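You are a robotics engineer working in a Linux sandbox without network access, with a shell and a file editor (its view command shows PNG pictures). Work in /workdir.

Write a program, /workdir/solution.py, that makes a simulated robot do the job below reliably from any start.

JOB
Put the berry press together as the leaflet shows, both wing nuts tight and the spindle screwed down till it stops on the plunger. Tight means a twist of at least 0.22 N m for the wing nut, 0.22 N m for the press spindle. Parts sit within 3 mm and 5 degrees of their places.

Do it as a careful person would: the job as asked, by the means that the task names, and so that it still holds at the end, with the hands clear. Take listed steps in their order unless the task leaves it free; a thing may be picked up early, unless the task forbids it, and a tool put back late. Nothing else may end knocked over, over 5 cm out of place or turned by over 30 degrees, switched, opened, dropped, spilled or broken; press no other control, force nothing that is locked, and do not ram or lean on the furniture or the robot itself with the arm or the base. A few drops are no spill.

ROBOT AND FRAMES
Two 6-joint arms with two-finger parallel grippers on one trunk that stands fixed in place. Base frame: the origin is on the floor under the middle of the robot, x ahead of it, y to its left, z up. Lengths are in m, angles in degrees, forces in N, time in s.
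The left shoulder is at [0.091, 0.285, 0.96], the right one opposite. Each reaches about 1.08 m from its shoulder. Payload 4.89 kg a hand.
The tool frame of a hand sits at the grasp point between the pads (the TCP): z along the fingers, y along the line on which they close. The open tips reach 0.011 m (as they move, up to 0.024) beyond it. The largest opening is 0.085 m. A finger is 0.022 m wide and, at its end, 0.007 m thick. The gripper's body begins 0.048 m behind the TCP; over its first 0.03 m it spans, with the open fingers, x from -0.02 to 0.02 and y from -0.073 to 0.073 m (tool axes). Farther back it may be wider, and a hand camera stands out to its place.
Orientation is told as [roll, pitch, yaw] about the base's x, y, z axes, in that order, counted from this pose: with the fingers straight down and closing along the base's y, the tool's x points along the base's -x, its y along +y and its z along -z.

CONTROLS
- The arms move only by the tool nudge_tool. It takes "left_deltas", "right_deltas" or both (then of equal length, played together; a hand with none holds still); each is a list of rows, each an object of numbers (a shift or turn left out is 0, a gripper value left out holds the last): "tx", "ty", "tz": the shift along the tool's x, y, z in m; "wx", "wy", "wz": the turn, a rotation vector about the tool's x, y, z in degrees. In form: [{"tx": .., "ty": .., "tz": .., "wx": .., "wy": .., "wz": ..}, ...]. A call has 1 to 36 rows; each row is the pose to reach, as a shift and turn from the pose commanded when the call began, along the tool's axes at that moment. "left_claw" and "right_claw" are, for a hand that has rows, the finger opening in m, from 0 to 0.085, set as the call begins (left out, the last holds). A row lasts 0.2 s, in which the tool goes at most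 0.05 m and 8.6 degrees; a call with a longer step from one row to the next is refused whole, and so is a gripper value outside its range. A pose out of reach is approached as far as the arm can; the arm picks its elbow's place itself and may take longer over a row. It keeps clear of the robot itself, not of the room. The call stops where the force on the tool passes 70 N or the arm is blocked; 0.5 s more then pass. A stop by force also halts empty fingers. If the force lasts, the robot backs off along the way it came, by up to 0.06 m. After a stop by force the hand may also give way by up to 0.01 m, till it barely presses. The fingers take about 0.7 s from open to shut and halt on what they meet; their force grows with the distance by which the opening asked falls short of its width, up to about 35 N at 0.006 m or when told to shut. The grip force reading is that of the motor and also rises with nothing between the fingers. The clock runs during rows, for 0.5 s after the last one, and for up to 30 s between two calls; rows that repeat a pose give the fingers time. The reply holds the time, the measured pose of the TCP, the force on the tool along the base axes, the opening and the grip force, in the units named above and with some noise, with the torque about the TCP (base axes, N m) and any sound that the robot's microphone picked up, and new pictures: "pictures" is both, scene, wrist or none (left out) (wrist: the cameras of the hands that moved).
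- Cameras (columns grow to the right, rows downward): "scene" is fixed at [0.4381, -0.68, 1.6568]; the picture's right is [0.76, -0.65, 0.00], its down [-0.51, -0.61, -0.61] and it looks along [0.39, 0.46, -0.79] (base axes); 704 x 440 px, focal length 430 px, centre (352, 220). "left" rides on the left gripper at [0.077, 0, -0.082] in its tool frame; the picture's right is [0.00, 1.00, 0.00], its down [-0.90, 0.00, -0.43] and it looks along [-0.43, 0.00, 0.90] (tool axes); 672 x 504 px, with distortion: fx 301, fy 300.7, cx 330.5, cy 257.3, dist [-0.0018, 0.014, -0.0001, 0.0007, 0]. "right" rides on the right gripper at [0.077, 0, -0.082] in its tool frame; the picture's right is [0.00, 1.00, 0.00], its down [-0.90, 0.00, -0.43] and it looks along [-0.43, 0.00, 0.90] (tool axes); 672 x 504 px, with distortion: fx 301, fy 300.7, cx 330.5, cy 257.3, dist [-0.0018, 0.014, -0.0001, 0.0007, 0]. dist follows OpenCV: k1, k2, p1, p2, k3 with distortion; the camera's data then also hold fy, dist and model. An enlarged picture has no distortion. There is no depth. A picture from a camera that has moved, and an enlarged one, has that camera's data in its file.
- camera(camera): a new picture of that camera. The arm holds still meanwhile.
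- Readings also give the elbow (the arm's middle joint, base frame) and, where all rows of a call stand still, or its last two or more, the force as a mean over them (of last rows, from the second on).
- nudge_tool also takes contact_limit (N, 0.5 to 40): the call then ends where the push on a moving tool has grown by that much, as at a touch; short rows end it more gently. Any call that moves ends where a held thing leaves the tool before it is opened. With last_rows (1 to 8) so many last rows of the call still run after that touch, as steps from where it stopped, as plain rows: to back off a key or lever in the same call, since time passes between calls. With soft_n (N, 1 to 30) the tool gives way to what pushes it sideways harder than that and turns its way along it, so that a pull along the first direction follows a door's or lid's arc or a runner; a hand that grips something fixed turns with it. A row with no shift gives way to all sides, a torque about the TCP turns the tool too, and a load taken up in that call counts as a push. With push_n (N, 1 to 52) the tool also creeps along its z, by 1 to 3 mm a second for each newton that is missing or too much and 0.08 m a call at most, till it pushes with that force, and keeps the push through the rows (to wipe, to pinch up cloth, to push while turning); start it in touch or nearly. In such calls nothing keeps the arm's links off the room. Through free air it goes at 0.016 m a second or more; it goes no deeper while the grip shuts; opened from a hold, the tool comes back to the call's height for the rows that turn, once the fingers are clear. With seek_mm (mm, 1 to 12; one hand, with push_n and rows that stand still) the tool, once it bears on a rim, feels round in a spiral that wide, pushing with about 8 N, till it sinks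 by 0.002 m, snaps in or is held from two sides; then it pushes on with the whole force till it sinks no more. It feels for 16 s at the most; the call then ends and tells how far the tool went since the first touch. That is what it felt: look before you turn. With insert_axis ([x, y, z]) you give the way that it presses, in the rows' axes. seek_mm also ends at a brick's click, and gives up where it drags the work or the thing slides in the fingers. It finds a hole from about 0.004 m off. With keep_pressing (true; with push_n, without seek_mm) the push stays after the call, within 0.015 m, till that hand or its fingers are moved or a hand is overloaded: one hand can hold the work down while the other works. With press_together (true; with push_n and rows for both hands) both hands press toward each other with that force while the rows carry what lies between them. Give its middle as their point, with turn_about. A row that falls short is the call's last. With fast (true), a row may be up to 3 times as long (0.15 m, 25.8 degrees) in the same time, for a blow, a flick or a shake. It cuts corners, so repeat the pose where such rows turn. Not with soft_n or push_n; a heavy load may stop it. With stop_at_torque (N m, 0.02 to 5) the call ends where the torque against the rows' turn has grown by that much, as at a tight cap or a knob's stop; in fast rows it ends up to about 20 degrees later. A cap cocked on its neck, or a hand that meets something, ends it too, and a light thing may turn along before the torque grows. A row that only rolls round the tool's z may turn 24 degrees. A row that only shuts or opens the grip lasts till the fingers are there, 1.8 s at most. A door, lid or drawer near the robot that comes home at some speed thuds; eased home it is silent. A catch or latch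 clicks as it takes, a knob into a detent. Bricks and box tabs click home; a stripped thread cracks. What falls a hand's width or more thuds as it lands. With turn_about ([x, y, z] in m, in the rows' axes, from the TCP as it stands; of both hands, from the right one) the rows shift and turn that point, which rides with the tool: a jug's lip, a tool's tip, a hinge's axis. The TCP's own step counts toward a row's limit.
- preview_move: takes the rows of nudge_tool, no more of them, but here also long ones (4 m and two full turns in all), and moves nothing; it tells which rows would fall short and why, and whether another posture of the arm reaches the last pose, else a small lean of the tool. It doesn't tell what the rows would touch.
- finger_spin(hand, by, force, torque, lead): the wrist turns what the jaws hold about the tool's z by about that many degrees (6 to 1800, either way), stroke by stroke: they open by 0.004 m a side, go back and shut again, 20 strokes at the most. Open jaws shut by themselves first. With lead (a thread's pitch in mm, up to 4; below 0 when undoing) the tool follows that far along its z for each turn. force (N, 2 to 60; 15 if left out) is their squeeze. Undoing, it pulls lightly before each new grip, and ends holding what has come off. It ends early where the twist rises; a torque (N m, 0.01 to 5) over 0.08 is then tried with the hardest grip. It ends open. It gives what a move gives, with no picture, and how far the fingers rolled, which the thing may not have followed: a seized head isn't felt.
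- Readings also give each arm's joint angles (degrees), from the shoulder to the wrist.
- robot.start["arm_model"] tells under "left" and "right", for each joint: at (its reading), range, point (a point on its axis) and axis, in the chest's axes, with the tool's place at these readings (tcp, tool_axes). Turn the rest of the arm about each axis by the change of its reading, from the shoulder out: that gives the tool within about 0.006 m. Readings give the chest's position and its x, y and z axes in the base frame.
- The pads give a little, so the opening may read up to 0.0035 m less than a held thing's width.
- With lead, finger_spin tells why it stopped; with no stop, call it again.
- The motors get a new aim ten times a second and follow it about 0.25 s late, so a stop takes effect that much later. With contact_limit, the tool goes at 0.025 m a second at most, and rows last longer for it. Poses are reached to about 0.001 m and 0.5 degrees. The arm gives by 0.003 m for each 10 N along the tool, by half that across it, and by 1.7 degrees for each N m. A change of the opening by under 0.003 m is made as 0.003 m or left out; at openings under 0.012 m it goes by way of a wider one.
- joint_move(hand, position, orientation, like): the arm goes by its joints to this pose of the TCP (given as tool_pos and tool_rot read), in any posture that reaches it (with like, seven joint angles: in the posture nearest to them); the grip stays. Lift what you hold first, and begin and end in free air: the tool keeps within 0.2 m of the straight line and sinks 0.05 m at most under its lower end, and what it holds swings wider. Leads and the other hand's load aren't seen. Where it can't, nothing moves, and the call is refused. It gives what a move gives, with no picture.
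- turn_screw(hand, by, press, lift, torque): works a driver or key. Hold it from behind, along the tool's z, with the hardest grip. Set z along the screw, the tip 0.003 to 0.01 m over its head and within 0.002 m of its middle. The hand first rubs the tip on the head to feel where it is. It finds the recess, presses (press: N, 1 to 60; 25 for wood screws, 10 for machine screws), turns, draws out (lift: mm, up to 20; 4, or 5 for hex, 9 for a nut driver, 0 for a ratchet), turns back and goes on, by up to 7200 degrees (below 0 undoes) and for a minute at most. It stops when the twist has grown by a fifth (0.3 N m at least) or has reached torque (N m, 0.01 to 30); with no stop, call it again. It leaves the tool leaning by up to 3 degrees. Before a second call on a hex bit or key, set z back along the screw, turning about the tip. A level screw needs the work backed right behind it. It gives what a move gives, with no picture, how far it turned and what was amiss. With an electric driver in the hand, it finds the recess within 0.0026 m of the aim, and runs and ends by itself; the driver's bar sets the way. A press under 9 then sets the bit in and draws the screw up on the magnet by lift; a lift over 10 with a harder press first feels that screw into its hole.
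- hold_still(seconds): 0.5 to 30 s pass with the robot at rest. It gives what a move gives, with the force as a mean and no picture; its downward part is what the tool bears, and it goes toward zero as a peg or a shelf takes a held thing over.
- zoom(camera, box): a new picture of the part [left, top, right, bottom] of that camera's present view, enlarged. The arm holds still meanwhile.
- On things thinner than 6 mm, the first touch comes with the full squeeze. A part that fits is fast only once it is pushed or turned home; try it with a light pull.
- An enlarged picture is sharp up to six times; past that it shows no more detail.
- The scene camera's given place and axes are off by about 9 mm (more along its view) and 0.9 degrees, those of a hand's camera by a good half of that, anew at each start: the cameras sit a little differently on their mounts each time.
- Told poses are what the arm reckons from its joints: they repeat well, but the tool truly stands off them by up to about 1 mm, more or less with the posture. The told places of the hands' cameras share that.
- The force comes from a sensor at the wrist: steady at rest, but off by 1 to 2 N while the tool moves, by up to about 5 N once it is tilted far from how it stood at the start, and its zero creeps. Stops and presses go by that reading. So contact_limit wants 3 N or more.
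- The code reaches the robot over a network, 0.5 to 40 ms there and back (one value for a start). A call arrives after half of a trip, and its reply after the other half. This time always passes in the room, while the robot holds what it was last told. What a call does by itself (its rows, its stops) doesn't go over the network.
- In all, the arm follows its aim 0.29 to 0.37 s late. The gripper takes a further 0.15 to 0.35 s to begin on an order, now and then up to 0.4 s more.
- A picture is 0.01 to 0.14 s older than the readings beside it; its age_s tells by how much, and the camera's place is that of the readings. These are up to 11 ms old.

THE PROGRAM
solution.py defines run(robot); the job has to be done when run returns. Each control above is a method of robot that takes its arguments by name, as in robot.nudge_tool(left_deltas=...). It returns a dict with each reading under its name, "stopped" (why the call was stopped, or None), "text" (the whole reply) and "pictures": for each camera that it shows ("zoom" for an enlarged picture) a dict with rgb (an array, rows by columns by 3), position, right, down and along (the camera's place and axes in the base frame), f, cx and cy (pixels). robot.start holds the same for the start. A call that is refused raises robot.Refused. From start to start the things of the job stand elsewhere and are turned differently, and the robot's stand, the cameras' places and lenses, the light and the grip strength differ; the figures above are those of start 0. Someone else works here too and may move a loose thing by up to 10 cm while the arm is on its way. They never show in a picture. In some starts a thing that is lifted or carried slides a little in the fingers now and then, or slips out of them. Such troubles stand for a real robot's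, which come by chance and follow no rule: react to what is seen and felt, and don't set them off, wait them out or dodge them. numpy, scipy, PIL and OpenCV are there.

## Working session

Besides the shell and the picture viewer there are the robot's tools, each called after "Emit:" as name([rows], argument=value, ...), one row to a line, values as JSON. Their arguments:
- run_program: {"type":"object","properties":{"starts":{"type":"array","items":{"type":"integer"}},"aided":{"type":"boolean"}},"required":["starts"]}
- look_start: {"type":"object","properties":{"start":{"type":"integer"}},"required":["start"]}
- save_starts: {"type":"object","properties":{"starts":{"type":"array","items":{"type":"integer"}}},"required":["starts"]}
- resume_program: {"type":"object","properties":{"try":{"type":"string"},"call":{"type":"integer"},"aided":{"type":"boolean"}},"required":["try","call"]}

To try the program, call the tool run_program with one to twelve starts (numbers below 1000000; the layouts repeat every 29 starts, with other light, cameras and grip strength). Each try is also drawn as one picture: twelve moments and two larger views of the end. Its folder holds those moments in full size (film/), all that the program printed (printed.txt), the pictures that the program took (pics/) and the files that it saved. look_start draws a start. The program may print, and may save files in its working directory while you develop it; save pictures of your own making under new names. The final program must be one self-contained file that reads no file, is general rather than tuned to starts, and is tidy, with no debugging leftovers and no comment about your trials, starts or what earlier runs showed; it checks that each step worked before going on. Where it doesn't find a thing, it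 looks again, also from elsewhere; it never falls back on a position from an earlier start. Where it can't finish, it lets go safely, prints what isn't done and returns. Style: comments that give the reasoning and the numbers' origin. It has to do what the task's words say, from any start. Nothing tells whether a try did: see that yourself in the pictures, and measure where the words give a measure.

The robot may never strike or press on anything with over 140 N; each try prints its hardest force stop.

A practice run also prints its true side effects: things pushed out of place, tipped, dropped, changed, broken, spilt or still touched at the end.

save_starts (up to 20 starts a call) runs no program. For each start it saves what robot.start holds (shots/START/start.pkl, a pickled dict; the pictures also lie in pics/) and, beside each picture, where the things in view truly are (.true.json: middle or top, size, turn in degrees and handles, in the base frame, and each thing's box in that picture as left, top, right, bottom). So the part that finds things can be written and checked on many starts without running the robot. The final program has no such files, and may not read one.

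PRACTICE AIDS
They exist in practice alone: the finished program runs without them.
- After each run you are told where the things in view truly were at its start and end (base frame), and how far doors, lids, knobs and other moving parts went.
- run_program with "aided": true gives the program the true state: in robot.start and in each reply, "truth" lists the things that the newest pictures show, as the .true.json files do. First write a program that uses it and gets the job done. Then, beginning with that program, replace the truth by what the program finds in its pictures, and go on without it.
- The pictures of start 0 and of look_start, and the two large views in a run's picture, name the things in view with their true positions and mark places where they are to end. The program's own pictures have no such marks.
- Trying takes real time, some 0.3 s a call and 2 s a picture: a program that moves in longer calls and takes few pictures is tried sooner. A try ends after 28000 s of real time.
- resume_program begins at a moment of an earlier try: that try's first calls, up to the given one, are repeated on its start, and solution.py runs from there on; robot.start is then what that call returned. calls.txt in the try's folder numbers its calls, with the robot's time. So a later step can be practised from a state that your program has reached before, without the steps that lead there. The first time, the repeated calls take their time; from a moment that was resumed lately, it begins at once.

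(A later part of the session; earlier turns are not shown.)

Emit:
run_program(starts=[0])

```text
start 0: the program ran to its end; ended at 24 s after 26 calls; force stops 0; side effects: none; picture: runs/005_start0/film.png
truly, at the start (base frame, m): press pan middle [0.801, -0.081, 0.846], turned -111.0 degrees; oak stave middle [0.75, 0.3, 0.798], turned -90.0 degrees; oak stave middle [0.75, 0.262, 0.798], turned -90.0 degrees; oak stave middle [0.75, 0.224, 0.798], turned -90.0 degrees; oak stave middle [0.75, 0.186, 0.798], turned -90.0 degrees; oak stave middle [0.75, 0.148, 0.798], turned -90.0 degrees; oak stave middle [0.75, 0.11, 0.798], turned -90.0 degrees; oak stave middle [0.87, 0.3, 0.798], turned -90.0 degrees; oak stave middle [0.87, 0.262, 0.798], turned -90.0 degrees; oak stave middle [0.87, 0.224, 0.798], turned -90.0 degrees; oak stave middle [0.87, 0.186, 0.798], turned -90.0 degrees; oak stave middle [0.87, 0.148, 0.798], turned -90.0 degrees; oak stave middle [0.87, 0.11, 0.798], turned -90.0 degrees; wooden plunger middle [0.773, -0.573, 0.798], turned -154.0 degrees; top hoop middle [0.766, -0.328, 0.747], turned -89.0 degrees; crossbar middle [0.906, -0.477, 0.753], turned 100.0 degrees
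truly, at the end (base frame, m): press pan middle [0.801, -0.081, 0.846], turned -111.0 degrees; oak stave middle [0.75, 0.3, 0.798], turned -90.0 degrees; oak stave middle [0.75, 0.262, 0.798], turned -90.0 degrees; oak stave middle [0.75, 0.224, 0.798], turned -90.0 degrees; oak stave middle [0.75, 0.186, 0.798], turned -90.0 degrees; oak stave middle [0.75, 0.148, 0.798], turned -90.0 degrees; oak stave middle [0.75, 0.11, 0.798], turned -90.0 degrees; oak stave middle [0.87, 0.3, 0.798], turned -90.0 degrees; oak stave middle [0.87, 0.262, 0.798], turned -90.0 degrees; oak stave middle [0.87, 0.224, 0.798], turned -90.0 degrees; oak stave middle [0.87, 0.186, 0.798], turned -90.0 degrees; oak stave middle [0.87, 0.148, 0.798], turned -90.0 degrees; oak stave middle [0.87, 0.11, 0.798], turned -90.0 degrees; wooden plunger middle [0.773, -0.573, 0.798], turned -154.0 degrees; top hoop middle [0.766, -0.328, 0.747], turned -89.0 degrees; crossbar middle [0.906, -0.477, 0.753], turned 100.0 degrees
```

```bash
cd /workdir; cat > dev/m.py <<'E'
import sys,cv2,numpy as np
# usage: m.py out cols [scale] [r] files...
out=sys.argv[1]; cols=int(sys.argv[2]); sc=float(sys.argv[3]); fs=sys.argv[4:]
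ims=[]
for f in fs:
    r=f.endswith(':r'); f=f[:-2] if r else f
    im=cv2.imread(f)
    if r: im=im[::-1,::-1].copy()
    im=cv2.resize(im,None,fx=sc,fy=sc,interpolation=cv2.INTER_AREA if sc<1 else cv2.INTER_CUBIC)
    cv2.putText(im,'/'.join(f.split('/')[-2:])[-34:],(4,14),0,.45,(0,255,255),1)
    ims.append(im)
H=max(i.shape[0] for i in ims);W=max(i.shape[1] for i in ims)
rows=-(-len(ims)//cols)
S=np.zeros((H*rows,W*cols,3),np.uint8)
for k,i in enumerate(ims): S[k//cols*H:k//cols*H+i.shape[0],k%cols*W:k%cols*W+i.shape[1]]=i
cv2.imwrite(out,S)
E
D=runs/005_start0; python3 dev/m.py v/a.png 2 1 $D/leaf2.png:r $D/leafA.png:r $D/leafB.png:r $D/leafC.png:r;  python3 dev/m.py v/b.png 2 1 $D/panz.png $D/spindlez.png:r $D/hoopz.png:r $D/plungerz.png:r $D/nutz0.png $D/nutz1.png
```

```text
(no output)
```

View /workdir/v/a.png

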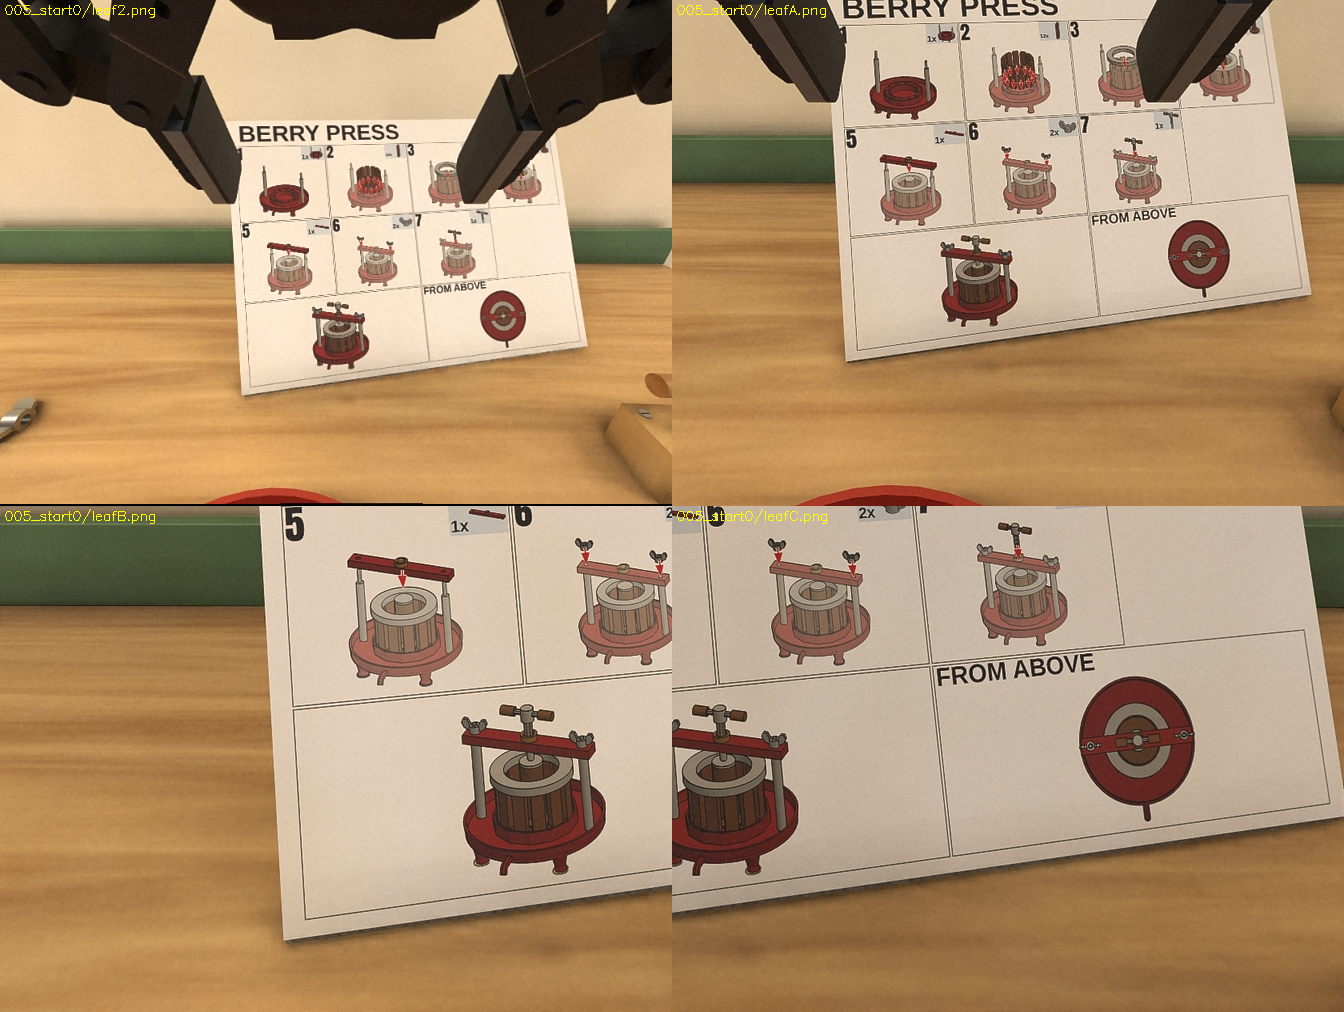

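View /workdir/v/b.png

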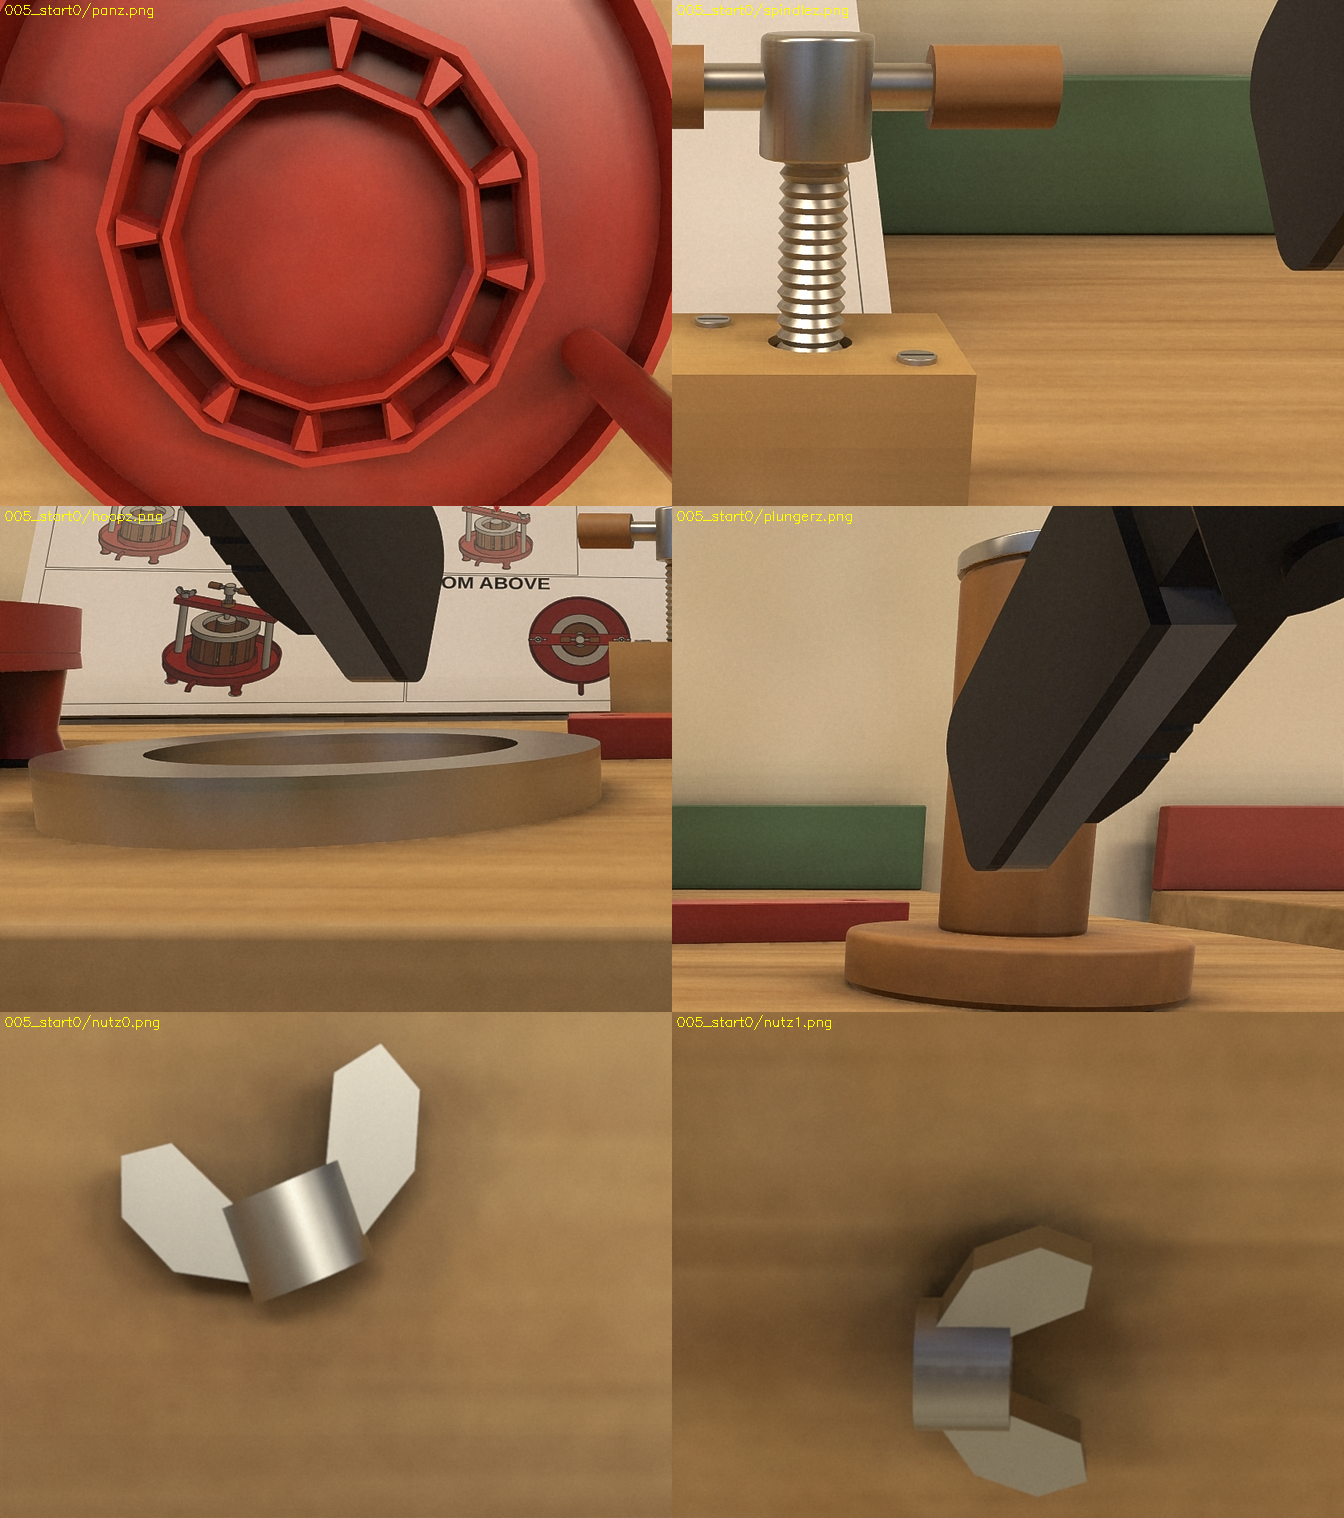

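```bash
cd /workdir; python3 - <<'E'
import json,glob,pickle,numpy as np
for n in ['nut1','nut0','spindle','low']:
    p=pickle.load(open(f'runs/005_start0/{n}.pkl','rb'))['pictures']
    for k,v in p.items(): print(n,k,v['position'],v['along'])
for s in range(29):
    t={}
    for c in ['scene','left','right']:
        for th in json.load(open(f'shots/{s}/pics/000_{c}.true.json'))['things']:
            t[(th['name'],tuple(th['centre']))]=th
    pan=[th for th in t.values() if th['name']=='press pan'][0]
    a=np.radians(pan['yaw']); u=np.array([np.cos(a),np.sin(a)]); n=np.array([-u[1],u[0]])
    c=np.array(pan['centre'][:2])+0.0145*n
    R=np.array([.06,-.42]);L=np.array([.06,.42]); d=np.linalg.norm
    st=np.array([th['centre'][:2] for th in t.values() if th['name']=='oak stave'])
    o={th['name']:d(th['centre'][:2]-R) for th in t.values()}
    print(s,c.round(3),pan['yaw'],'R %.3f posts %.3f %.3f | L %.3f'%(d(c-R),d(c+.1*u-R),d(c-.1*u-R),d(c-L)),'staves R<.89:',(d(st-R,axis=1)<.89).sum(),'L<.89',(d(st-L,axis=1)<.89).sum(),'hoop %.2f bar %.2f pl %.2f'%(o['top hoop'],o['crossbar'],o['wooden plunger']))
d=pickle.load(open('shots/5/start.pkl','rb'))
for s in range(4):
    d=pickle.load(open(f'shots/{s}/start.pkl','rb'))
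    for c in ('left','right'): print({k:v for k,v in d['pictures'][c].items() if k in('f','fy','cx','cy','dist')})
E
```

```text
nut1 left [0.8467 0.1874 0.9525] [ 0.4315 -0.001  -0.9021]
nut0 left [0.6622 0.1803 1.0321] [ 4.314e-01 -8.000e-04 -9.022e-01]
spindle right [ 0.6865 -0.3793  0.8534] [ 0.9422 -0.0026 -0.3351]
low right [ 0.4881 -0.4498  0.7742] [ 0.9861 -0.0046 -0.1656]
0 [ 0.815 -0.086] -111.0 R 0.825 posts 0.758 0.898 | L 0.909 staves R<.89: 1 L<.89 12 hoop 0.71 bar 0.85 pl 0.73
1 [ 0.859 -0.157] -84.0 R 0.841 posts 0.826 0.868 | L 0.986 staves R<.89: 4 L<.89 12 hoop 0.67 bar 0.84 pl 0.62
2 [ 0.839 -0.2  ] -90.0 R 0.810 posts 0.789 0.843 | L 0.996 staves R<.89: 6 L<.89 12 hoop 0.62 bar 0.81 pl 0.70
3 [ 0.782 -0.173] -74.0 R 0.763 posts 0.765 0.775 | L 0.934 staves R<.89: 6 L<.89 12 hoop 0.67 bar 0.81 pl 0.67
4 [ 0.733 -0.098] -8.0 R 0.746 posts 0.831 0.665 | L 0.849 staves R<.89: 3 L<.89 12 hoop 0.62 bar 0.79 pl 0.69
5 [ 0.842 -0.279] 95.0 R 0.794 posts 0.809 0.791 | L 1.049 staves R<.89: 5 L<.89 9 hoop 0.68 bar 0.84 pl 0.70
6 [ 0.848 -0.185] -177.0 R 0.822 posts 0.725 0.919 | L 0.994 staves R<.89: 4 L<.89 10 hoop 0.74 bar 0.89 pl 0.74
7 [ 0.883 -0.163] -15.0 R 0.862 posts 0.948 0.779 | L 1.008 staves R<.89: 4 L<.89 10 hoop 0.67 bar 0.84 pl 0.77
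8 [ 0.839 -0.15 ] -90.0 R 0.825 posts 0.798 0.863 | L 0.966 staves R<.89: 4 L<.89 12 hoop 0.64 bar 0.79 pl 0.68
9 [ 0.839 -0.1  ] -90.0 R 0.843 posts 0.810 0.885 | L 0.937 staves R<.89: 3 L<.89 12 hoop 0.67 bar 0.80 pl 0.75
10 [ 0.791 -0.162] 19.0 R 0.775 posts 0.875 0.675 | L 0.935 staves R<.89: 6 L<.89 12 hoop 0.66 bar 0.79 pl 0.70
11 [ 0.912 -0.128] -90.0 R 0.901 posts 0.874 0.938 | L 1.013 staves R<.89: 3 L<.89 12 hoop 0.82 bar 0.77 pl 0.66
12 [ 0.89 -0.3 ] -90.0 R 0.838 posts 0.830 0.858 | L 1.098 staves R<.89: 8 L<.89 8 hoop 0.76 bar 0.93 pl 0.76
13 [ 0.812 -0.051] 6.0 R 0.838 posts 0.933 0.745 | L 0.888 staves R<.89: 3 L<.89 12 hoop 0.67 bar 0.81 pl 0.68
14 [ 0.839 -0.2  ] -90.0 R 0.810 posts 0.789 0.843 | L 0.996 staves R<.89: 6 L<.89 12 hoop 0.62 bar 0.76 pl 0.67
15 [ 0.841 -0.114] 18.0 R 0.838 posts 0.938 0.738 | L 0.946 staves R<.89: 4 L<.89 12 hoop 0.65 bar 0.77 pl 0.68
16 [ 0.89 -0.1 ] -90.0 R 0.889 posts 0.858 0.930 | L 0.979 staves R<.89: 1 L<.89 12 hoop 0.72 bar 0.86 pl 0.75
17 [ 0.864 -0.264] -9.0 R 0.819 posts 0.914 0.726 | L 1.056 staves R<.89: 10 L<.89 10 hoop 0.65 bar 0.83 pl 0.70
18 [ 0.8   -0.205] -178.0 R 0.770 posts 0.673 0.867 | L 0.969 staves R<.89: 6 L<.89 12 hoop 0.66 bar 0.81 pl 0.70
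19 [ 0.83  -0.168] 107.0 R 0.810 posts 0.818 0.814 | L 0.969 staves R<.89: 6 L<.89 12 hoop 0.67 bar 0.82 pl 0.74
20 [ 0.786 -0.28 ] 70.0 R 0.740 posts 0.796 0.694 | L 1.009 staves R<.89: 8 L<.89 8 hoop 0.69 bar 0.87 pl 0.80
21 [ 0.825 -0.166] -19.0 R 0.806 posts 0.887 0.729 | L 0.964 staves R<.89: 4 L<.89 10 hoop 0.71 bar 0.84 pl 0.70
22 [ 0.734 -0.174] 107.0 R 0.718 posts 0.730 0.719 | L 0.899 staves R<.89: 6 L<.89 12 hoop 0.65 bar 0.78 pl 0.70
23 [ 0.839 -0.1  ] -90.0 R 0.843 posts 0.810 0.885 | L 0.937 staves R<.89: 3 L<.89 12 hoop 0.75 bar 0.69 pl 0.73
24 [ 0.808 -0.27 ] 18.0 R 0.762 posts 0.862 0.663 | L 1.017 staves R<.89: 10 L<.89 10 hoop 0.68 bar 0.83 pl 0.74
25 [ 0.89 -0.15] -90.0 R 0.872 posts 0.847 0.908 | L 1.006 staves R<.89: 3 L<.89 12 hoop 0.69 bar 0.83 pl 0.69
26 [ 0.812 -0.212] 15.0 R 0.780 posts 0.880 0.680 | L 0.982 staves R<.89: 5 L<.89 9 hoop 0.80 bar 1.01 pl 0.86
27 [ 0.839 -0.2  ] -90.0 R 0.810 posts 0.789 0.843 | L 0.996 staves R<.89: 6 L<.89 12 hoop 0.64 bar 0.82 pl 0.69
28 [ 0.761 -0.148] 89.0 R 0.752 posts 0.795 0.720 | L 0.902 staves R<.89: 4 L<.89 12 hoop 0.63 bar 0.80 pl 0.68
{'f': 301.0, 'cx': 330.5, 'cy': 257.3, 'fy': 300.7, 'dist': array([-0.0018,  0.014 , -0.0001,  0.0007,  0.    ])}
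{'f': 301.0, 'cx': 330.5, 'cy': 257.3, 'fy': 300.7, 'dist': array([-0.0018,  0.014 , -0.0001,  0.0007,  0.    ])}
{'f': 301.0, 'cx': 330.5, 'cy': 257.3, 'fy': 300.7, 'dist': array([-0.0018,  0.014 , -0.0001,  0.0007,  0.    ])}
{'f': 301.0, 'cx': 330.5, 'cy': 257.3, 'fy': 300.7, 'dist': array([-0.0018,  0.014 , -0.0001,  0.0007,  0.    ])}
{'f': 301.0, 'cx': 330.5, 'cy': 257.3, 'fy': 300.7, 'dist': array([-0.0018,  0.014 , -0.0001,  0.0007,  0.    ])}
{'f': 301.0, 'cx': 330.5, 'cy': 257.3, 'fy': 300.7, 'dist': array([-0.0018,  0.014 , -0.0001,  0.0007,  0.    ])}
{'f': 301.0, 'cx': 330.5, 'cy': 257.3, 'fy': 300.7, 'dist': array([-0.0018,  0.014 , -0.0001,  0.0007,  0.    ])}
{'f': 301.0, 'cx': 330.5, 'cy': 257.3, 'fy': 300.7, 'dist': array([-0.0018,  0.014 , -0.0001,  0.0007,  0.    ])}
```

```bash
cd /workdir; cat > dev/base.py <<'E'
import numpy as np, cv2, pickle, time
from scipy.spatial.transform import Rotation as Rot
R0=np.diag([-1.,1.,-1.])
def rot_of(rpy): return Rot.from_euler('xyz',rpy,degrees=True).as_matrix()@R0
def yawR(yaw,tilt=0):  # tilt about tool's y (closing axis)
    return rot_of([0,tilt,yaw])
class B:
    def __init__(s,robot):
        s.r=robot; s.last=robot.start; s.n=0
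    def pose(s,h): return np.array(s.last[h+'_tool_pos']),rot_of(s.last[h+'_tool_rot'])
    def go(s,h,p,rpy,claw=None,step=0.04,astep=8,hold=2,**kw):
        R=rot_of(rpy) if np.ndim(rpy)==1 else rpy
        p=np.array(p,float)
        while True:
            p0,Rc=s.pose(h)
            d=Rc.T@(p-p0); w=Rot.from_matrix(Rc.T@R).as_rotvec(degrees=True)
            n=max(1,int(np.ceil(max(np.linalg.norm(d)/step,np.linalg.norm(w)/astep))))
            m=min(n,36-hold)
            rows=[dict(zip(('tx','ty','tz','wx','wy','wz'),map(float,np.r_[d,w]*(i+1)/n))) for i in range(m)]
            rows+= [rows[-1]]*hold
            a={h+'_deltas':rows}
            if claw is not None: a[h+'_claw']=claw
            s.last=s.r.nudge_tool(**a,**kw)
            p1,R1=s.pose(h)
            print('go',h,p.round(4),'err mm',((p1-p)*1000).round(1),'deg',Rot.from_matrix(R1@R.T).as_rotvec(degrees=True).round(2),'F',s.last[h+'_ft_force'],'T',s.last[h+'_wrist_torque'],'w',s.last[h+'_width'],s.last[h+'_gripper_force'],s.last['stopped'],s.last['t'],s.last.get('sound',''))
            if s.last['stopped'] or m==n: return s.last
    def pic(s,cam,name,box=None):
        r=s.r.camera(camera=cam) if box is None else s.r.zoom(camera=cam,box=box)
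        p=r['pictures'][cam if box is None else 'zoom']
        p['state']={k:v for k,v in s.last.items() if k!='pictures'}; p['cam']=cam; p['box']=box
        pickle.dump(p,open(name+'.pkl','wb'))
        cv2.imwrite(name+'.png',p['rgb'][:,:,::-1])
        return p
def proj(p,X):
    X=np.atleast_2d(X)-p['position']; c=np.c_[X@p['right'],X@p['down'],X@p['along']]
    return np.c_[p['f']*c[:,0]/c[:,2]+p['cx'],p.get('fy',p['f'])*c[:,1]/c[:,2]+p['cy']]
def zoom_at(b,h,X,name,half=56):
    p,R=b.pose(h)
    cam=dict(position=p+R@[.077,0,-.082],right=R@[0,1,0],down=R@[-.902,0,-.431],along=R@[-.431,0,.902],f=301,cx=330.5,cy=257.3)
    u,v=proj(cam,X)[0]
    u=np.clip(u,half,672-half); v=np.clip(v,half*.75,504-half*.75)
    return b.pic(h,name,[int(u-half),int(v-half*.75),int(u+half),int(v+half*.75)])
E
cat dev/base.py > solution.py; cat >> solution.py <<'E'
def run(robot):
    b=B(robot)
    c=np.array([0.733,-0.098,0.0])
    b.go('right',[0.6,-0.13,1.05],[0,0,0])
    k=0
    for (dx,dy,z,rpy) in [(0.0,0,1.0,[0,0,0]),(0,0,1.0,[0,0,60]),(0,0,1.0,[0,0,120]),(0,0,1.0,[0,0,180]),(0,0,1.0,[0,0,90]),(0,0,1.0,[0,0,-40]),(0,0,1.0,[0,0,-120]),(0,0,1.08,[0,0,-60]),
                          (0.05,0,1.0,[0,20,0]),(-0.08,0,1.0,[0,-25,0]),(0,-0.08,1.0,[25,0,0]),(0,0.05,1.0,[-20,0,0]),(-.05,-.1,1.0,[0,-25,60])]:
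        b.go('right',c+[dx,dy,z],rpy,hold=4)
        t=time.time()
        b.pic('right',f'p{k}')
        zoom_at(b,'right',c+[0,0,0.79],f'pz{k}',100); k+=1
    b.go('right',c+[-.05,-0.1,1.0],[0,-25,60])
    b.go('right',c+[-.05,-0.1,1.0],[0,-40,70])
    b.go('right',c+[-.05,-0.16,0.88],[0,-50,70],hold=4)
    b.pic('right','side0')
    zoom_at(b,'right',c+[-0.1,0.014,0.93],'post0',56)
    zoom_at(b,'right',c+[0.1,-0.014,0.93],'post1',56)
    zoom_at(b,'right',c+[0.0,0,0.79],'ring',90)
    b.go('right',c+[-.05,-0.2,1.0],[0,0,0])
    k=0
    for nm,X,h in [('hoop',[0.678,-0.366,0.75],120),('bar',[0.845,-0.457,0.753],150),('pl',[0.725,-0.587,0.80],110),('sp',[0.92,-0.44,0.81],80)]:
        for j,(d,rpy) in enumerate([([0,0,0],[0,0,0]),([-0.08,0,0],[0,-30,0]),([0,-0.05,0],[0,-20,80])]):
            p=np.array([min(X[0],.9),X[1],0.92])+d
            b.go('right',p,rpy,hold=4)
            b.pic('right',f'{nm}{j}')
            zoom_at(b,'right',X,f'{nm}z{j}',h)
E
```

```text
(no output)
```

Emit:
run_program(starts=[4])

```text
start 4: the program ran to its end; ended at 90 s after 84 calls; force stops 0; side effects: none; picture: runs/006_start4/film.png
truly, at the start (base frame, m): press pan middle [0.731, -0.112, 0.846], turned -8.0 degrees; oak stave middle [0.7, 0.3, 0.798], turned -90.0 degrees; oak stave middle [0.7, 0.262, 0.798], turned -90.0 degrees; oak stave middle [0.7, 0.224, 0.798], turned -90.0 degrees; oak stave middle [0.7, 0.186, 0.798], turned -90.0 degrees; oak stave middle [0.7, 0.148, 0.798], turned -90.0 degrees; oak stave middle [0.7, 0.11, 0.798], turned -90.0 degrees; oak stave middle [0.82, 0.3, 0.798], turned -90.0 degrees; oak stave middle [0.82, 0.262, 0.798], turned -90.0 degrees; oak stave middle [0.82, 0.224, 0.798], turned -90.0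 degrees; oak stave middle [0.82, 0.186, 0.798], turned -90.0 degrees; oak stave middle [0.82, 0.148, 0.798], turned -90.0 degrees; oak stave middle [0.82, 0.11, 0.798], turned -90.0 degrees; wooden plunger middle [0.725, -0.587, 0.798], turned 3.0 degrees; top hoop middle [0.678, -0.366, 0.747], turned -110.0 degrees; crossbar middle [0.845, -0.457, 0.753], turned -78.0 degrees
truly, at the end (base frame, m): press pan middle [0.731, -0.112, 0.846], turned -8.0 degrees; oak stave middle [0.7, 0.3, 0.798], turned -90.0 degrees; oak stave middle [0.7, 0.262, 0.798], turned -90.0 degrees; oak stave middle [0.7, 0.224, 0.798], turned -90.0 degrees; oak stave middle [0.7, 0.186, 0.798], turned -90.0 degrees; oak stave middle [0.7, 0.148, 0.798], turned -90.0 degrees; oak stave middle [0.7, 0.11, 0.798], turned -90.0 degrees; oak stave middle [0.82, 0.3, 0.798], turned -90.0 degrees; oak stave middle [0.82, 0.262, 0.798], turned -90.0 degrees; oak stave middle [0.82, 0.224, 0.798], turned -90.0 degrees; oak stave middle [0.82, 0.186, 0.798], turned -90.0 degrees; oak stave middle [0.82, 0.148, 0.798], turned -90.0 degrees; oak stave middle [0.82, 0.11, 0.798], turned -90.0 degrees; wooden plunger middle [0.725, -0.587, 0.798], turned 3.0 degrees; top hoop middle [0.678, -0.366, 0.747], turned -110.0 degrees; crossbar middle [0.845, -0.457, 0.753], turned -78.0 degrees
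.  -0.1 -0.2] F [-0.2, -0.7, 0.2] T [0.09, -0.02, -0.01] w 0.0853 0.1 None 40.1 
go right [ 0.683 -0.198  1.   ] err mm [0.8 0.  1.1] deg [-0.17  0.1   0.1 ] F [0.2, 0.8, 1.0] T [-0.17, 0.12, 0.01] w 0.0853 0.1 None 43.5 
go right [ 0.683 -0.198  1.   ] err mm [ 0.  -0.3 -0.9] deg [-0.17  0.1   0.1 ] F [0.3, 0.1, 0.7] T [-0.06, 0.11, 0.03] w 0.0853 0.2 None 44.8 
go right [ 0.683 -0.198  1.   ] err mm [ 0.3 -0.2  0.1] deg [ 0.19 -0.07 -0.2 ] F [-0.3, -0.1, 1.2] T [-0.11, 0.07, 0.02] w 0.0853 0.2 None 46.5 
go right [ 0.683 -0.258  0.88 ] err mm [-0.7  0.2  0.3] deg [-0.04 -0.12  0.25] F [-0.3, 0.3, 0.9] T [-0.16, 0.07, 0.03] w 0.0853 0.1 None 48.8 
go right [ 0.683 -0.298  1.   ] err mm [ 0.3 -0.3 -0.2] deg [ 0.   0.2 -0.1] F [0.4, 0.1, 0.4] T [-0.04, 0.06, 0.02] w 0.0853 0.0 None 52.2 
go right [ 0.678 -0.366  0.92 ] err mm [-0.1  0.4  0. ] deg [ 0.   0.2 -0.1] F [0.2, -0.3, 1.5] T [0.04, 0.06, 0.0] w 0.0853 0.0 None 54.2 
go right [ 0.598 -0.366  0.92 ] err mm [0.9 0.1 0. ] deg [ 0.26 -0.    0.05] F [0.5, 0.4, 2.2] T [-0.07, 0.29, -0.07] w 0.0853 0.0 None 56.6 
go right [ 0.678 -0.416  0.92 ] err mm [-0.7  0.4  0. ] deg [-0.15 -0.26  0.1 ] F [-0.4, -0.1, 0.8] T [-0.02, -0.01, 0.02] w 0.0853 0.2 None 60.3 
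go right [ 0.845 -0.457  0.92 ] err mm [-0.1 -0.4  0.2] deg [-0.  -0.2 -0.1] F [0.1, -0.6, 0.4] T [0.07, 0.03, 0.01] w 0.0853 0.0 None 64.1 
go right [ 0.765 -0.457  0.92 ] err mm [ 1.  -0.4 -0.2] deg [-0.   0.2  0.2] F [1.4, 0.1, 1.3] T [-0.05, 0.33, -0.06] w 0.0853 0.1 None 66.4 
go right [ 0.845 -0.507  0.92 ] err mm [-1.1 -0.2  0.3] deg [-0.11 -0.08  0.07] F [-0.3, 0.1, 0.9] T [-0.04, 0.01, 0.03] w 0.0853 0.1 None 70.2 
go right [ 0.725 -0.587  0.92 ] err mm [0.4 0.7 0.6] deg [ 0.1  0.2 -0.1] F [-0.2, -0.3, 0.0] T [0.04, -0.01, 0.01] w 0.0853 0.0 None 73.9 
go right [ 0.645 -0.587  0.92 ] err mm [-0.6 -0.2 -0.2] deg [-0.09 -0.2  -0.25] F [0.6, 0.1, 2.0] T [-0.04, 0.29, -0.06] w 0.0853 0.1 None 76.3 
go right [ 0.725 -0.637  0.92 ] err mm [ 0.1  0.4 -0.4] deg [ 0.18 -0.13  0.07] F [-0.9, -0.8, 0.2] T [0.09, -0.06, -0.01] w 0.0853 0.1 None 80.0 
go right [ 0.9  -0.44  0.92] err mm [-0.1  0.6 -0.8] deg [-0.2  0.1  0. ] F [0.2, -1.0, 0.7] T [0.14, 0.07, 0.0] w 0.0853 0.1 None 83.8 
go right [ 0.82 -0.44  0.92] err mm [ 0.1 -0.5  0.2] deg [0. 0. 0.] F [1.4, -0.7, 1.5] T [0.06, 0.36, -0.02] w 0.0853 0.0 None 86.1 
go right [ 0.9  -0.49  0.92] err mm [ 0.   0.3 -0.7] deg [ 0.13  0.17 -0.03] F [-0.1, -0.3, 1.7] T [-0.06, 0.03, 0.03] w 0.0853 0.0 None 89.8
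```

```bash
cd /workdir; D=runs/006_start4; python3 dev/m.py v/a.png 4 0.5 $D/p?.png $D/p1?.png $D/side0.png $D/hoop0.png $D/bar0.png;  python3 dev/m.py v/b.png 3 0.75 $D/post0.png $D/post1.png $D/ring.png $D/pz0.png $D/pz9.png $D/barz1.png $D/spz0.png $D/spz1.png $D/plz1.png
```

```text
(no output)
```

View /workdir/v/a.png

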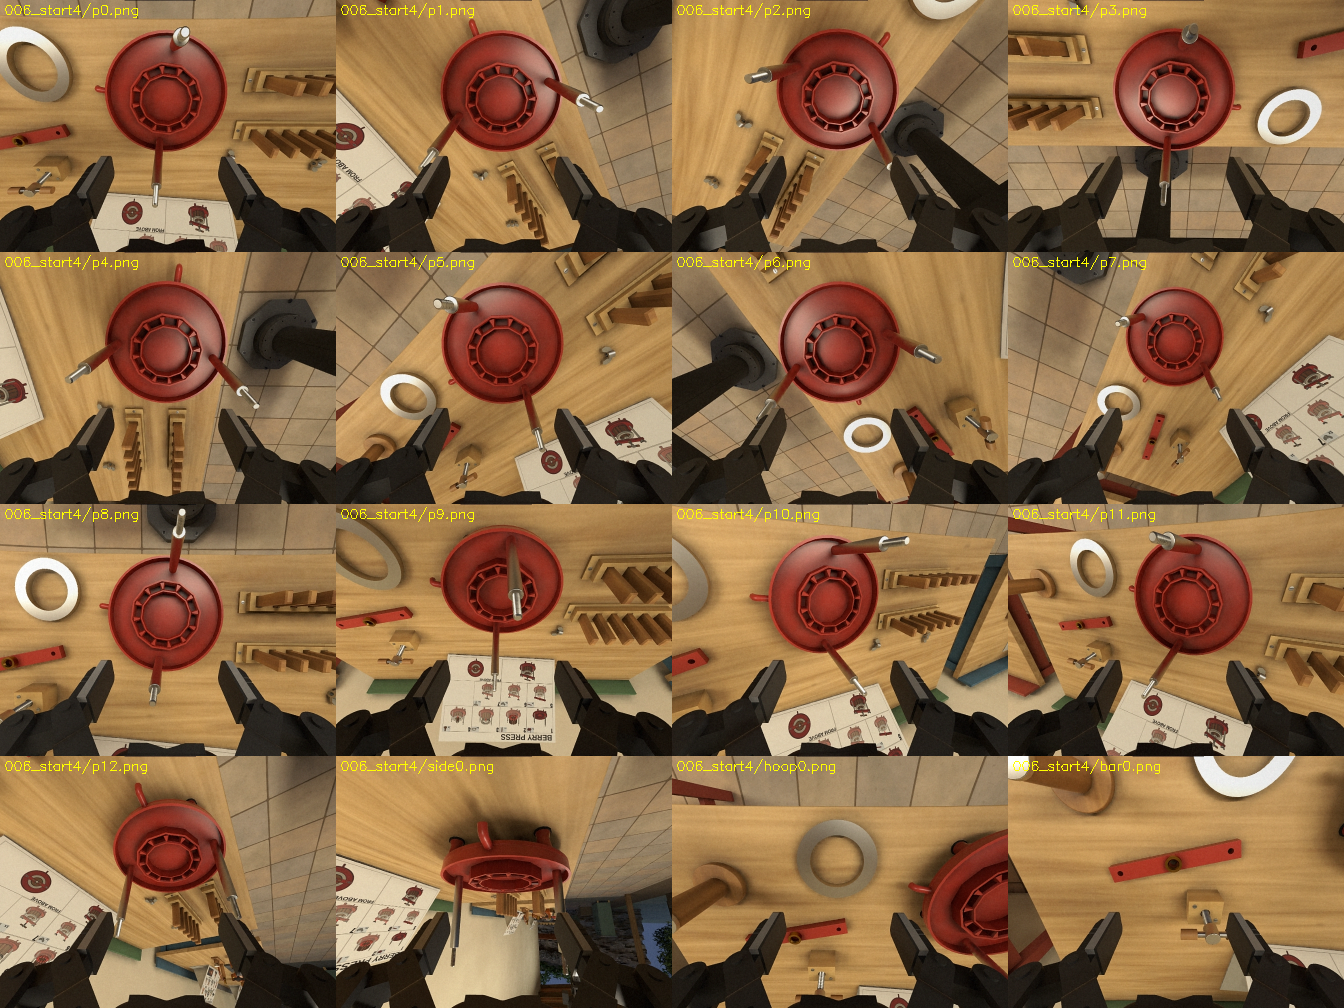

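View /workdir/v/b.png

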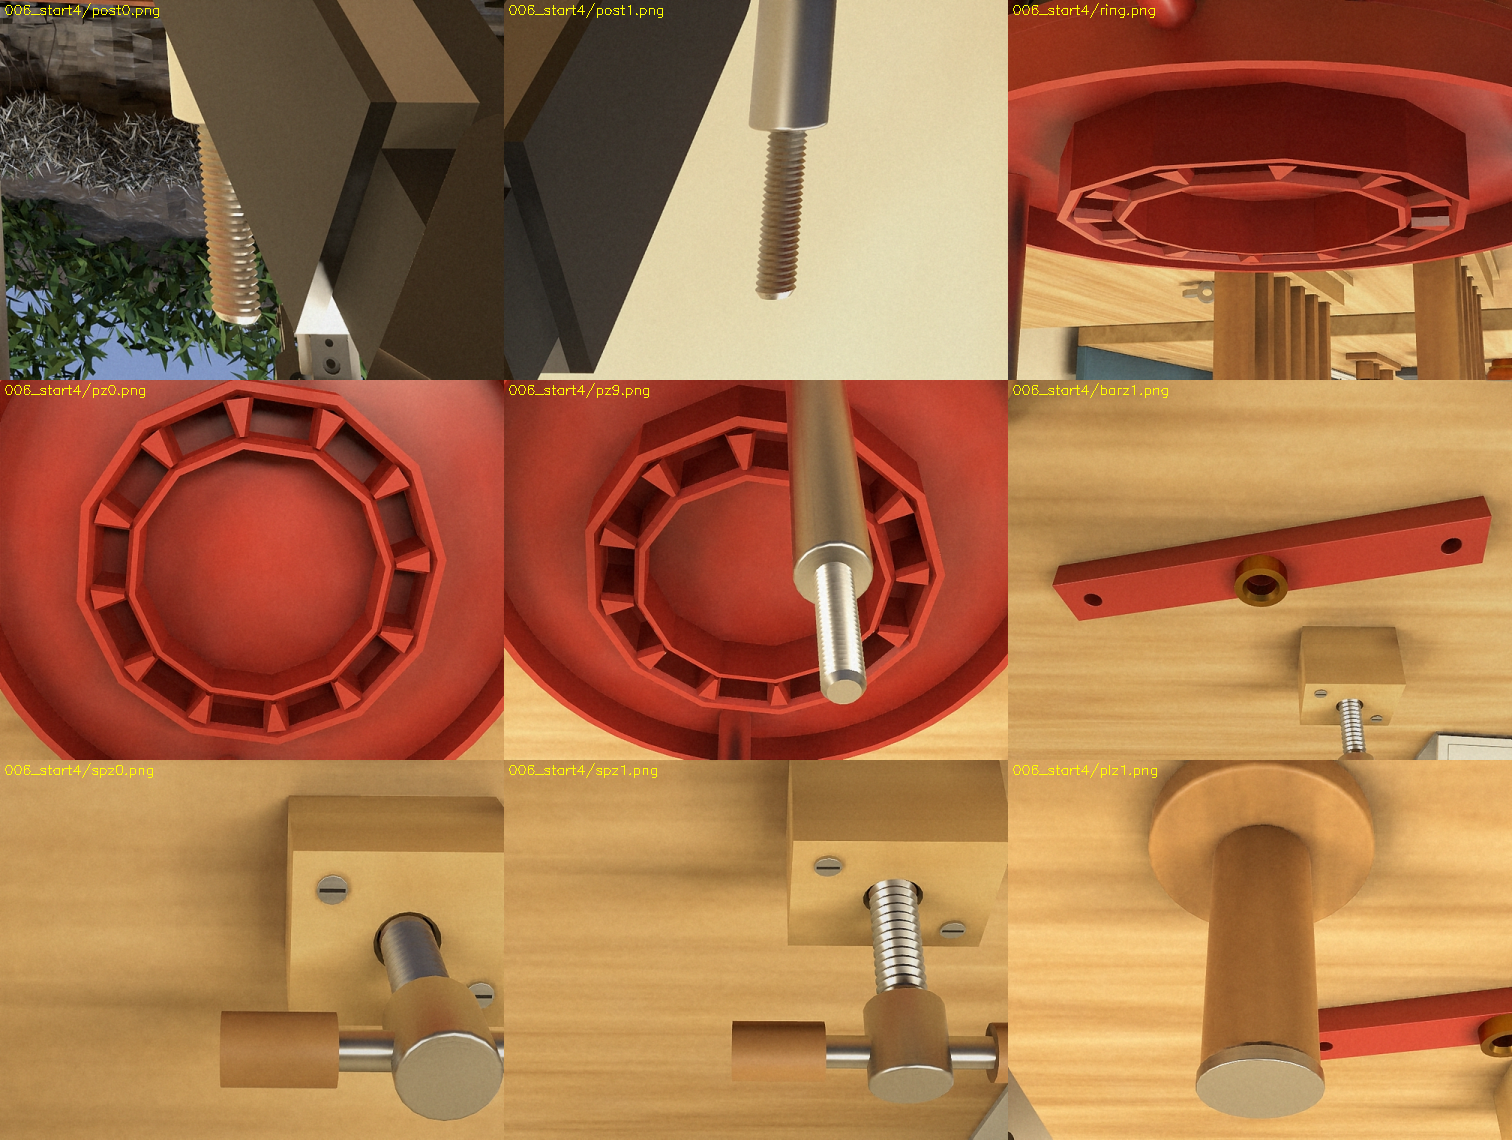

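```bash
cd /workdir; cat > dev/sfm.py <<'E'
import numpy as np, cv2, pickle, sys, itertools
from scipy.spatial.transform import Rotation as Rot
from scipy.optimize import least_squares
D=sys.argv[1]
def load(n): return pickle.load(open(f'{D}/{n}.pkl','rb'))
def K(p): return np.array([[p['f'],0,p['cx']],[0,p.get('fy',p['f']),p['cy']],[0,0,1]])
def norm(p,uv,off=0): return cv2.undistortPoints((uv+off).reshape(-1,1,2).astype(float),K(p),np.array(p.get('dist',np.zeros(5)),float)).reshape(-1,2)
sift=cv2.SIFT_create(contrastThreshold=0.01,enable_precise_upscale=True)
def feats(p,mask=None):
    k,d=sift.detectAndCompute(cv2.cvtColor(p['rgb'],cv2.COLOR_RGB2GRAY),mask); return np.array([q.pt for q in k]),d
# zoom vs plain: warp the zoom into the plain picture and register
for k in range(0,8):
    a,z=load(f'p{k}'),load(f'pz{k}')
    S=3
    u,v=np.meshgrid(np.arange(672.),np.arange(504.))
    n=norm(a,np.c_[u.ravel(),v.ravel()])
    mx=(n[:,0]*z['f']+z['cx']).reshape(504,672).astype('f4'); my=(n[:,1]*z['f']+z['cy']).reshape(504,672).astype('f4')
    zg=cv2.GaussianBlur(z['rgb'][:,:,0].astype('f4'),(0,0),2.0)
    w=cv2.remap(zg,mx,my,cv2.INTER_LINEAR)
    b=z['box']; A=a['rgb'][b[1]+4:b[3]-4,b[0]+4:b[2]-4,0].astype('f4'); Bm=w[b[1]+4:b[3]-4,b[0]+4:b[2]-4]
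    cc,W=cv2.findTransformECC(A,Bm,np.eye(2,3,dtype='f4'),cv2.MOTION_AFFINE,(3,100,1e-6),None,1)
    c=np.array([A.shape[1]/2,A.shape[0]/2,1])
    print(k,z['f']/301,round(cc,3),(W@c-c[:2]).round(2),W[:,:2].round(4).ravel(), z['position']-a['position'])
P=[load(f'p{k}') for k in range(13)]
mask=np.full((504,672),255,np.uint8); mask[285:,:225]=0; mask[285:,420:]=0; mask[455:]=0; mask[:5]=0
F=[feats(p,mask) for p in P]
Rs=[np.array([p['right'],p['down'],p['along']]).T for p in P]; Rs=[Rot.from_matrix(R).as_matrix() for R in Rs]
M=[]
bf=cv2.BFMatcher()
for i,j in itertools.combinations(range(13),2):
    m=[a for a,b in bf.knnMatch(F[i][1],F[j][1],k=2) if a.distance<.7*b.distance]
    if len(m)<5: continue
    M.append((i,j,F[i][0][[a.queryIdx for a in m]],F[j][0][[a.trainIdx for a in m]]))
print(sum(len(m[2]) for m in M))
def res(x,full=False):
    dR=Rot.from_rotvec(x[3:6]).as_matrix(); out=[]
    for i,j,a,b in M:
        def rays(k,uv):
            p=dict(P[k])
            if len(x)>6: p['f']=p['f']+x[6]; p['fy']=p['fy']+x[6]; p['cx']=p['cx']+x[7]; p['cy']=p['cy']+x[8]
            n=np.c_[norm(p,uv),np.ones(len(uv))]; n/=np.linalg.norm(n,axis=1)[:,None]
            return P[k]['position']+Rs[k]@x[:3], n@(Rs[k]@dR).T
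        ci,di=rays(i,a); cj,dj=rays(j,b)
        t=cj-ci; t/=np.linalg.norm(t)
        e=np.cross(di,dj)@t/np.sqrt(np.sum(np.cross(di,t)**2+np.cross(dj,t)**2,1))*301
        out.append(e)
    return np.concatenate(out)
x=np.zeros(6)
for s in (4,1,.4): r=least_squares(res,x,loss='cauchy',f_scale=s,x_scale=[.001]*3+[.003]*3); x=r.x
e=res(x); print((x[:3]*1000).round(2),np.degrees(x[3:]).round(3),np.median(abs(e)),(abs(e)<1).mean())
np.save(D+'/mount.npy',x)
x=np.r_[x,0,0,0]
for s in (1,.4): r=least_squares(res,x,loss='cauchy',f_scale=s,x_scale=[.001]*3+[.003]*3+[1]*3); x=r.x
e=res(x); print((x[:3]*1000).round(2),np.degrees(x[3:6]).round(3),x[6:],np.median(abs(e)),(abs(e)<1).mean())
for p,R in zip(P,Rs):
    st=p['state']; Rt=Rot.from_euler('xyz',st['right_tool_rot'],degrees=True).as_matrix()@np.diag([-1,1,-1.])
    print((Rt.T@(p['position']-st['right_tool_pos'])).round(4),(Rt.T@R)[:,2].round(4))
E
python3 dev/sfm.py runs/006_start4
```

```text
0 3.3594684385382063 0.977 [0.3  0.26] [ 9.9870e-01  1.0000e-04 -1.0000e-04  1.0004e+00] [0. 0. 0.]
1 3.3594684385382063 0.977 [0.32 0.29] [ 9.9870e-01  3.0000e-04 -7.0000e-04  1.0002e+00] [0. 0. 0.]
2 3.3594684385382063 0.964 [0.3  0.35] [ 9.9890e-01  8.0000e-04 -5.0000e-04  1.0002e+00] [0. 0. 0.]
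3 3.3594684385382063 0.971 [0.25 0.35] [ 9.997e-01 -2.000e-04 -4.000e-04  9.998e-01] [0. 0. 0.]
4 3.3594684385382063 0.971 [0.3  0.33] [ 9.9930e-01  8.0000e-04 -7.0000e-04  1.0001e+00] [0. 0. 0.]
5 3.3594684385382063 0.976 [0.28 0.26] [ 9.9970e-01  0.0000e+00 -3.0000e-04  1.0002e+00] [0. 0. 0.]
6 3.3594684385382063 0.978 [0.26 0.33] [9.994e-01 4.000e-04 2.000e-04 9.996e-01] [0. 0. 0.]
7 3.3594684385382063 0.97 [0.25 0.24] [ 9.991e-01 -2.000e-04  1.000e-04  9.996e-01] [0. 0. 0.]
4165
[-0.6  -0.03 -2.29] [-0.315 -0.121 -0.18 ] 10.456400273635966 0.2859543817527011
[   36449.05  2669965.74 -5847838.64] [ 9.825 53.166 36.965] [10186699.6301619  20795083.43911955  -907526.25887308] 0.0003000353881681707 1.0
[ 0.0763 -0.0002 -0.0812] [-4.302e-01  7.000e-04  9.027e-01]
[ 0.0769 -0.0006 -0.0814] [-4.319e-01  3.000e-04  9.019e-01]
[ 0.0773 -0.0004 -0.0818] [-0.4305 -0.001   0.9026]
[ 0.0774  0.0002 -0.0814] [-0.4296 -0.0015  0.903 ]
[ 0.077  -0.0008 -0.0814] [-4.323e-01 -2.000e-04  9.017e-01]
[ 0.0762 -0.0001 -0.0814] [-0.4303  0.0017  0.9027]
[ 0.0769  0.0007 -0.0812] [-0.4292 -0.001   0.9032]
[ 0.0764  0.0005 -0.0814] [-4.289e-01  8.000e-04  9.034e-01]
[ 0.0762 -0.0003 -0.0818] [-0.4306  0.0021  0.9026]
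[ 0.0764 -0.0004 -0.0812] [-4.313e-01 -4.000e-04  9.022e-01]
[ 0.0763  0.0001 -0.0816] [-4.310e-01  8.000e-04  9.024e-01]
[ 0.0762 -0.0005 -0.0815] [-0.431   0.0013  0.9024]
[ 0.077  -0.0006 -0.0814] [-4.316e-01 -9.000e-04  9.021e-01]
```

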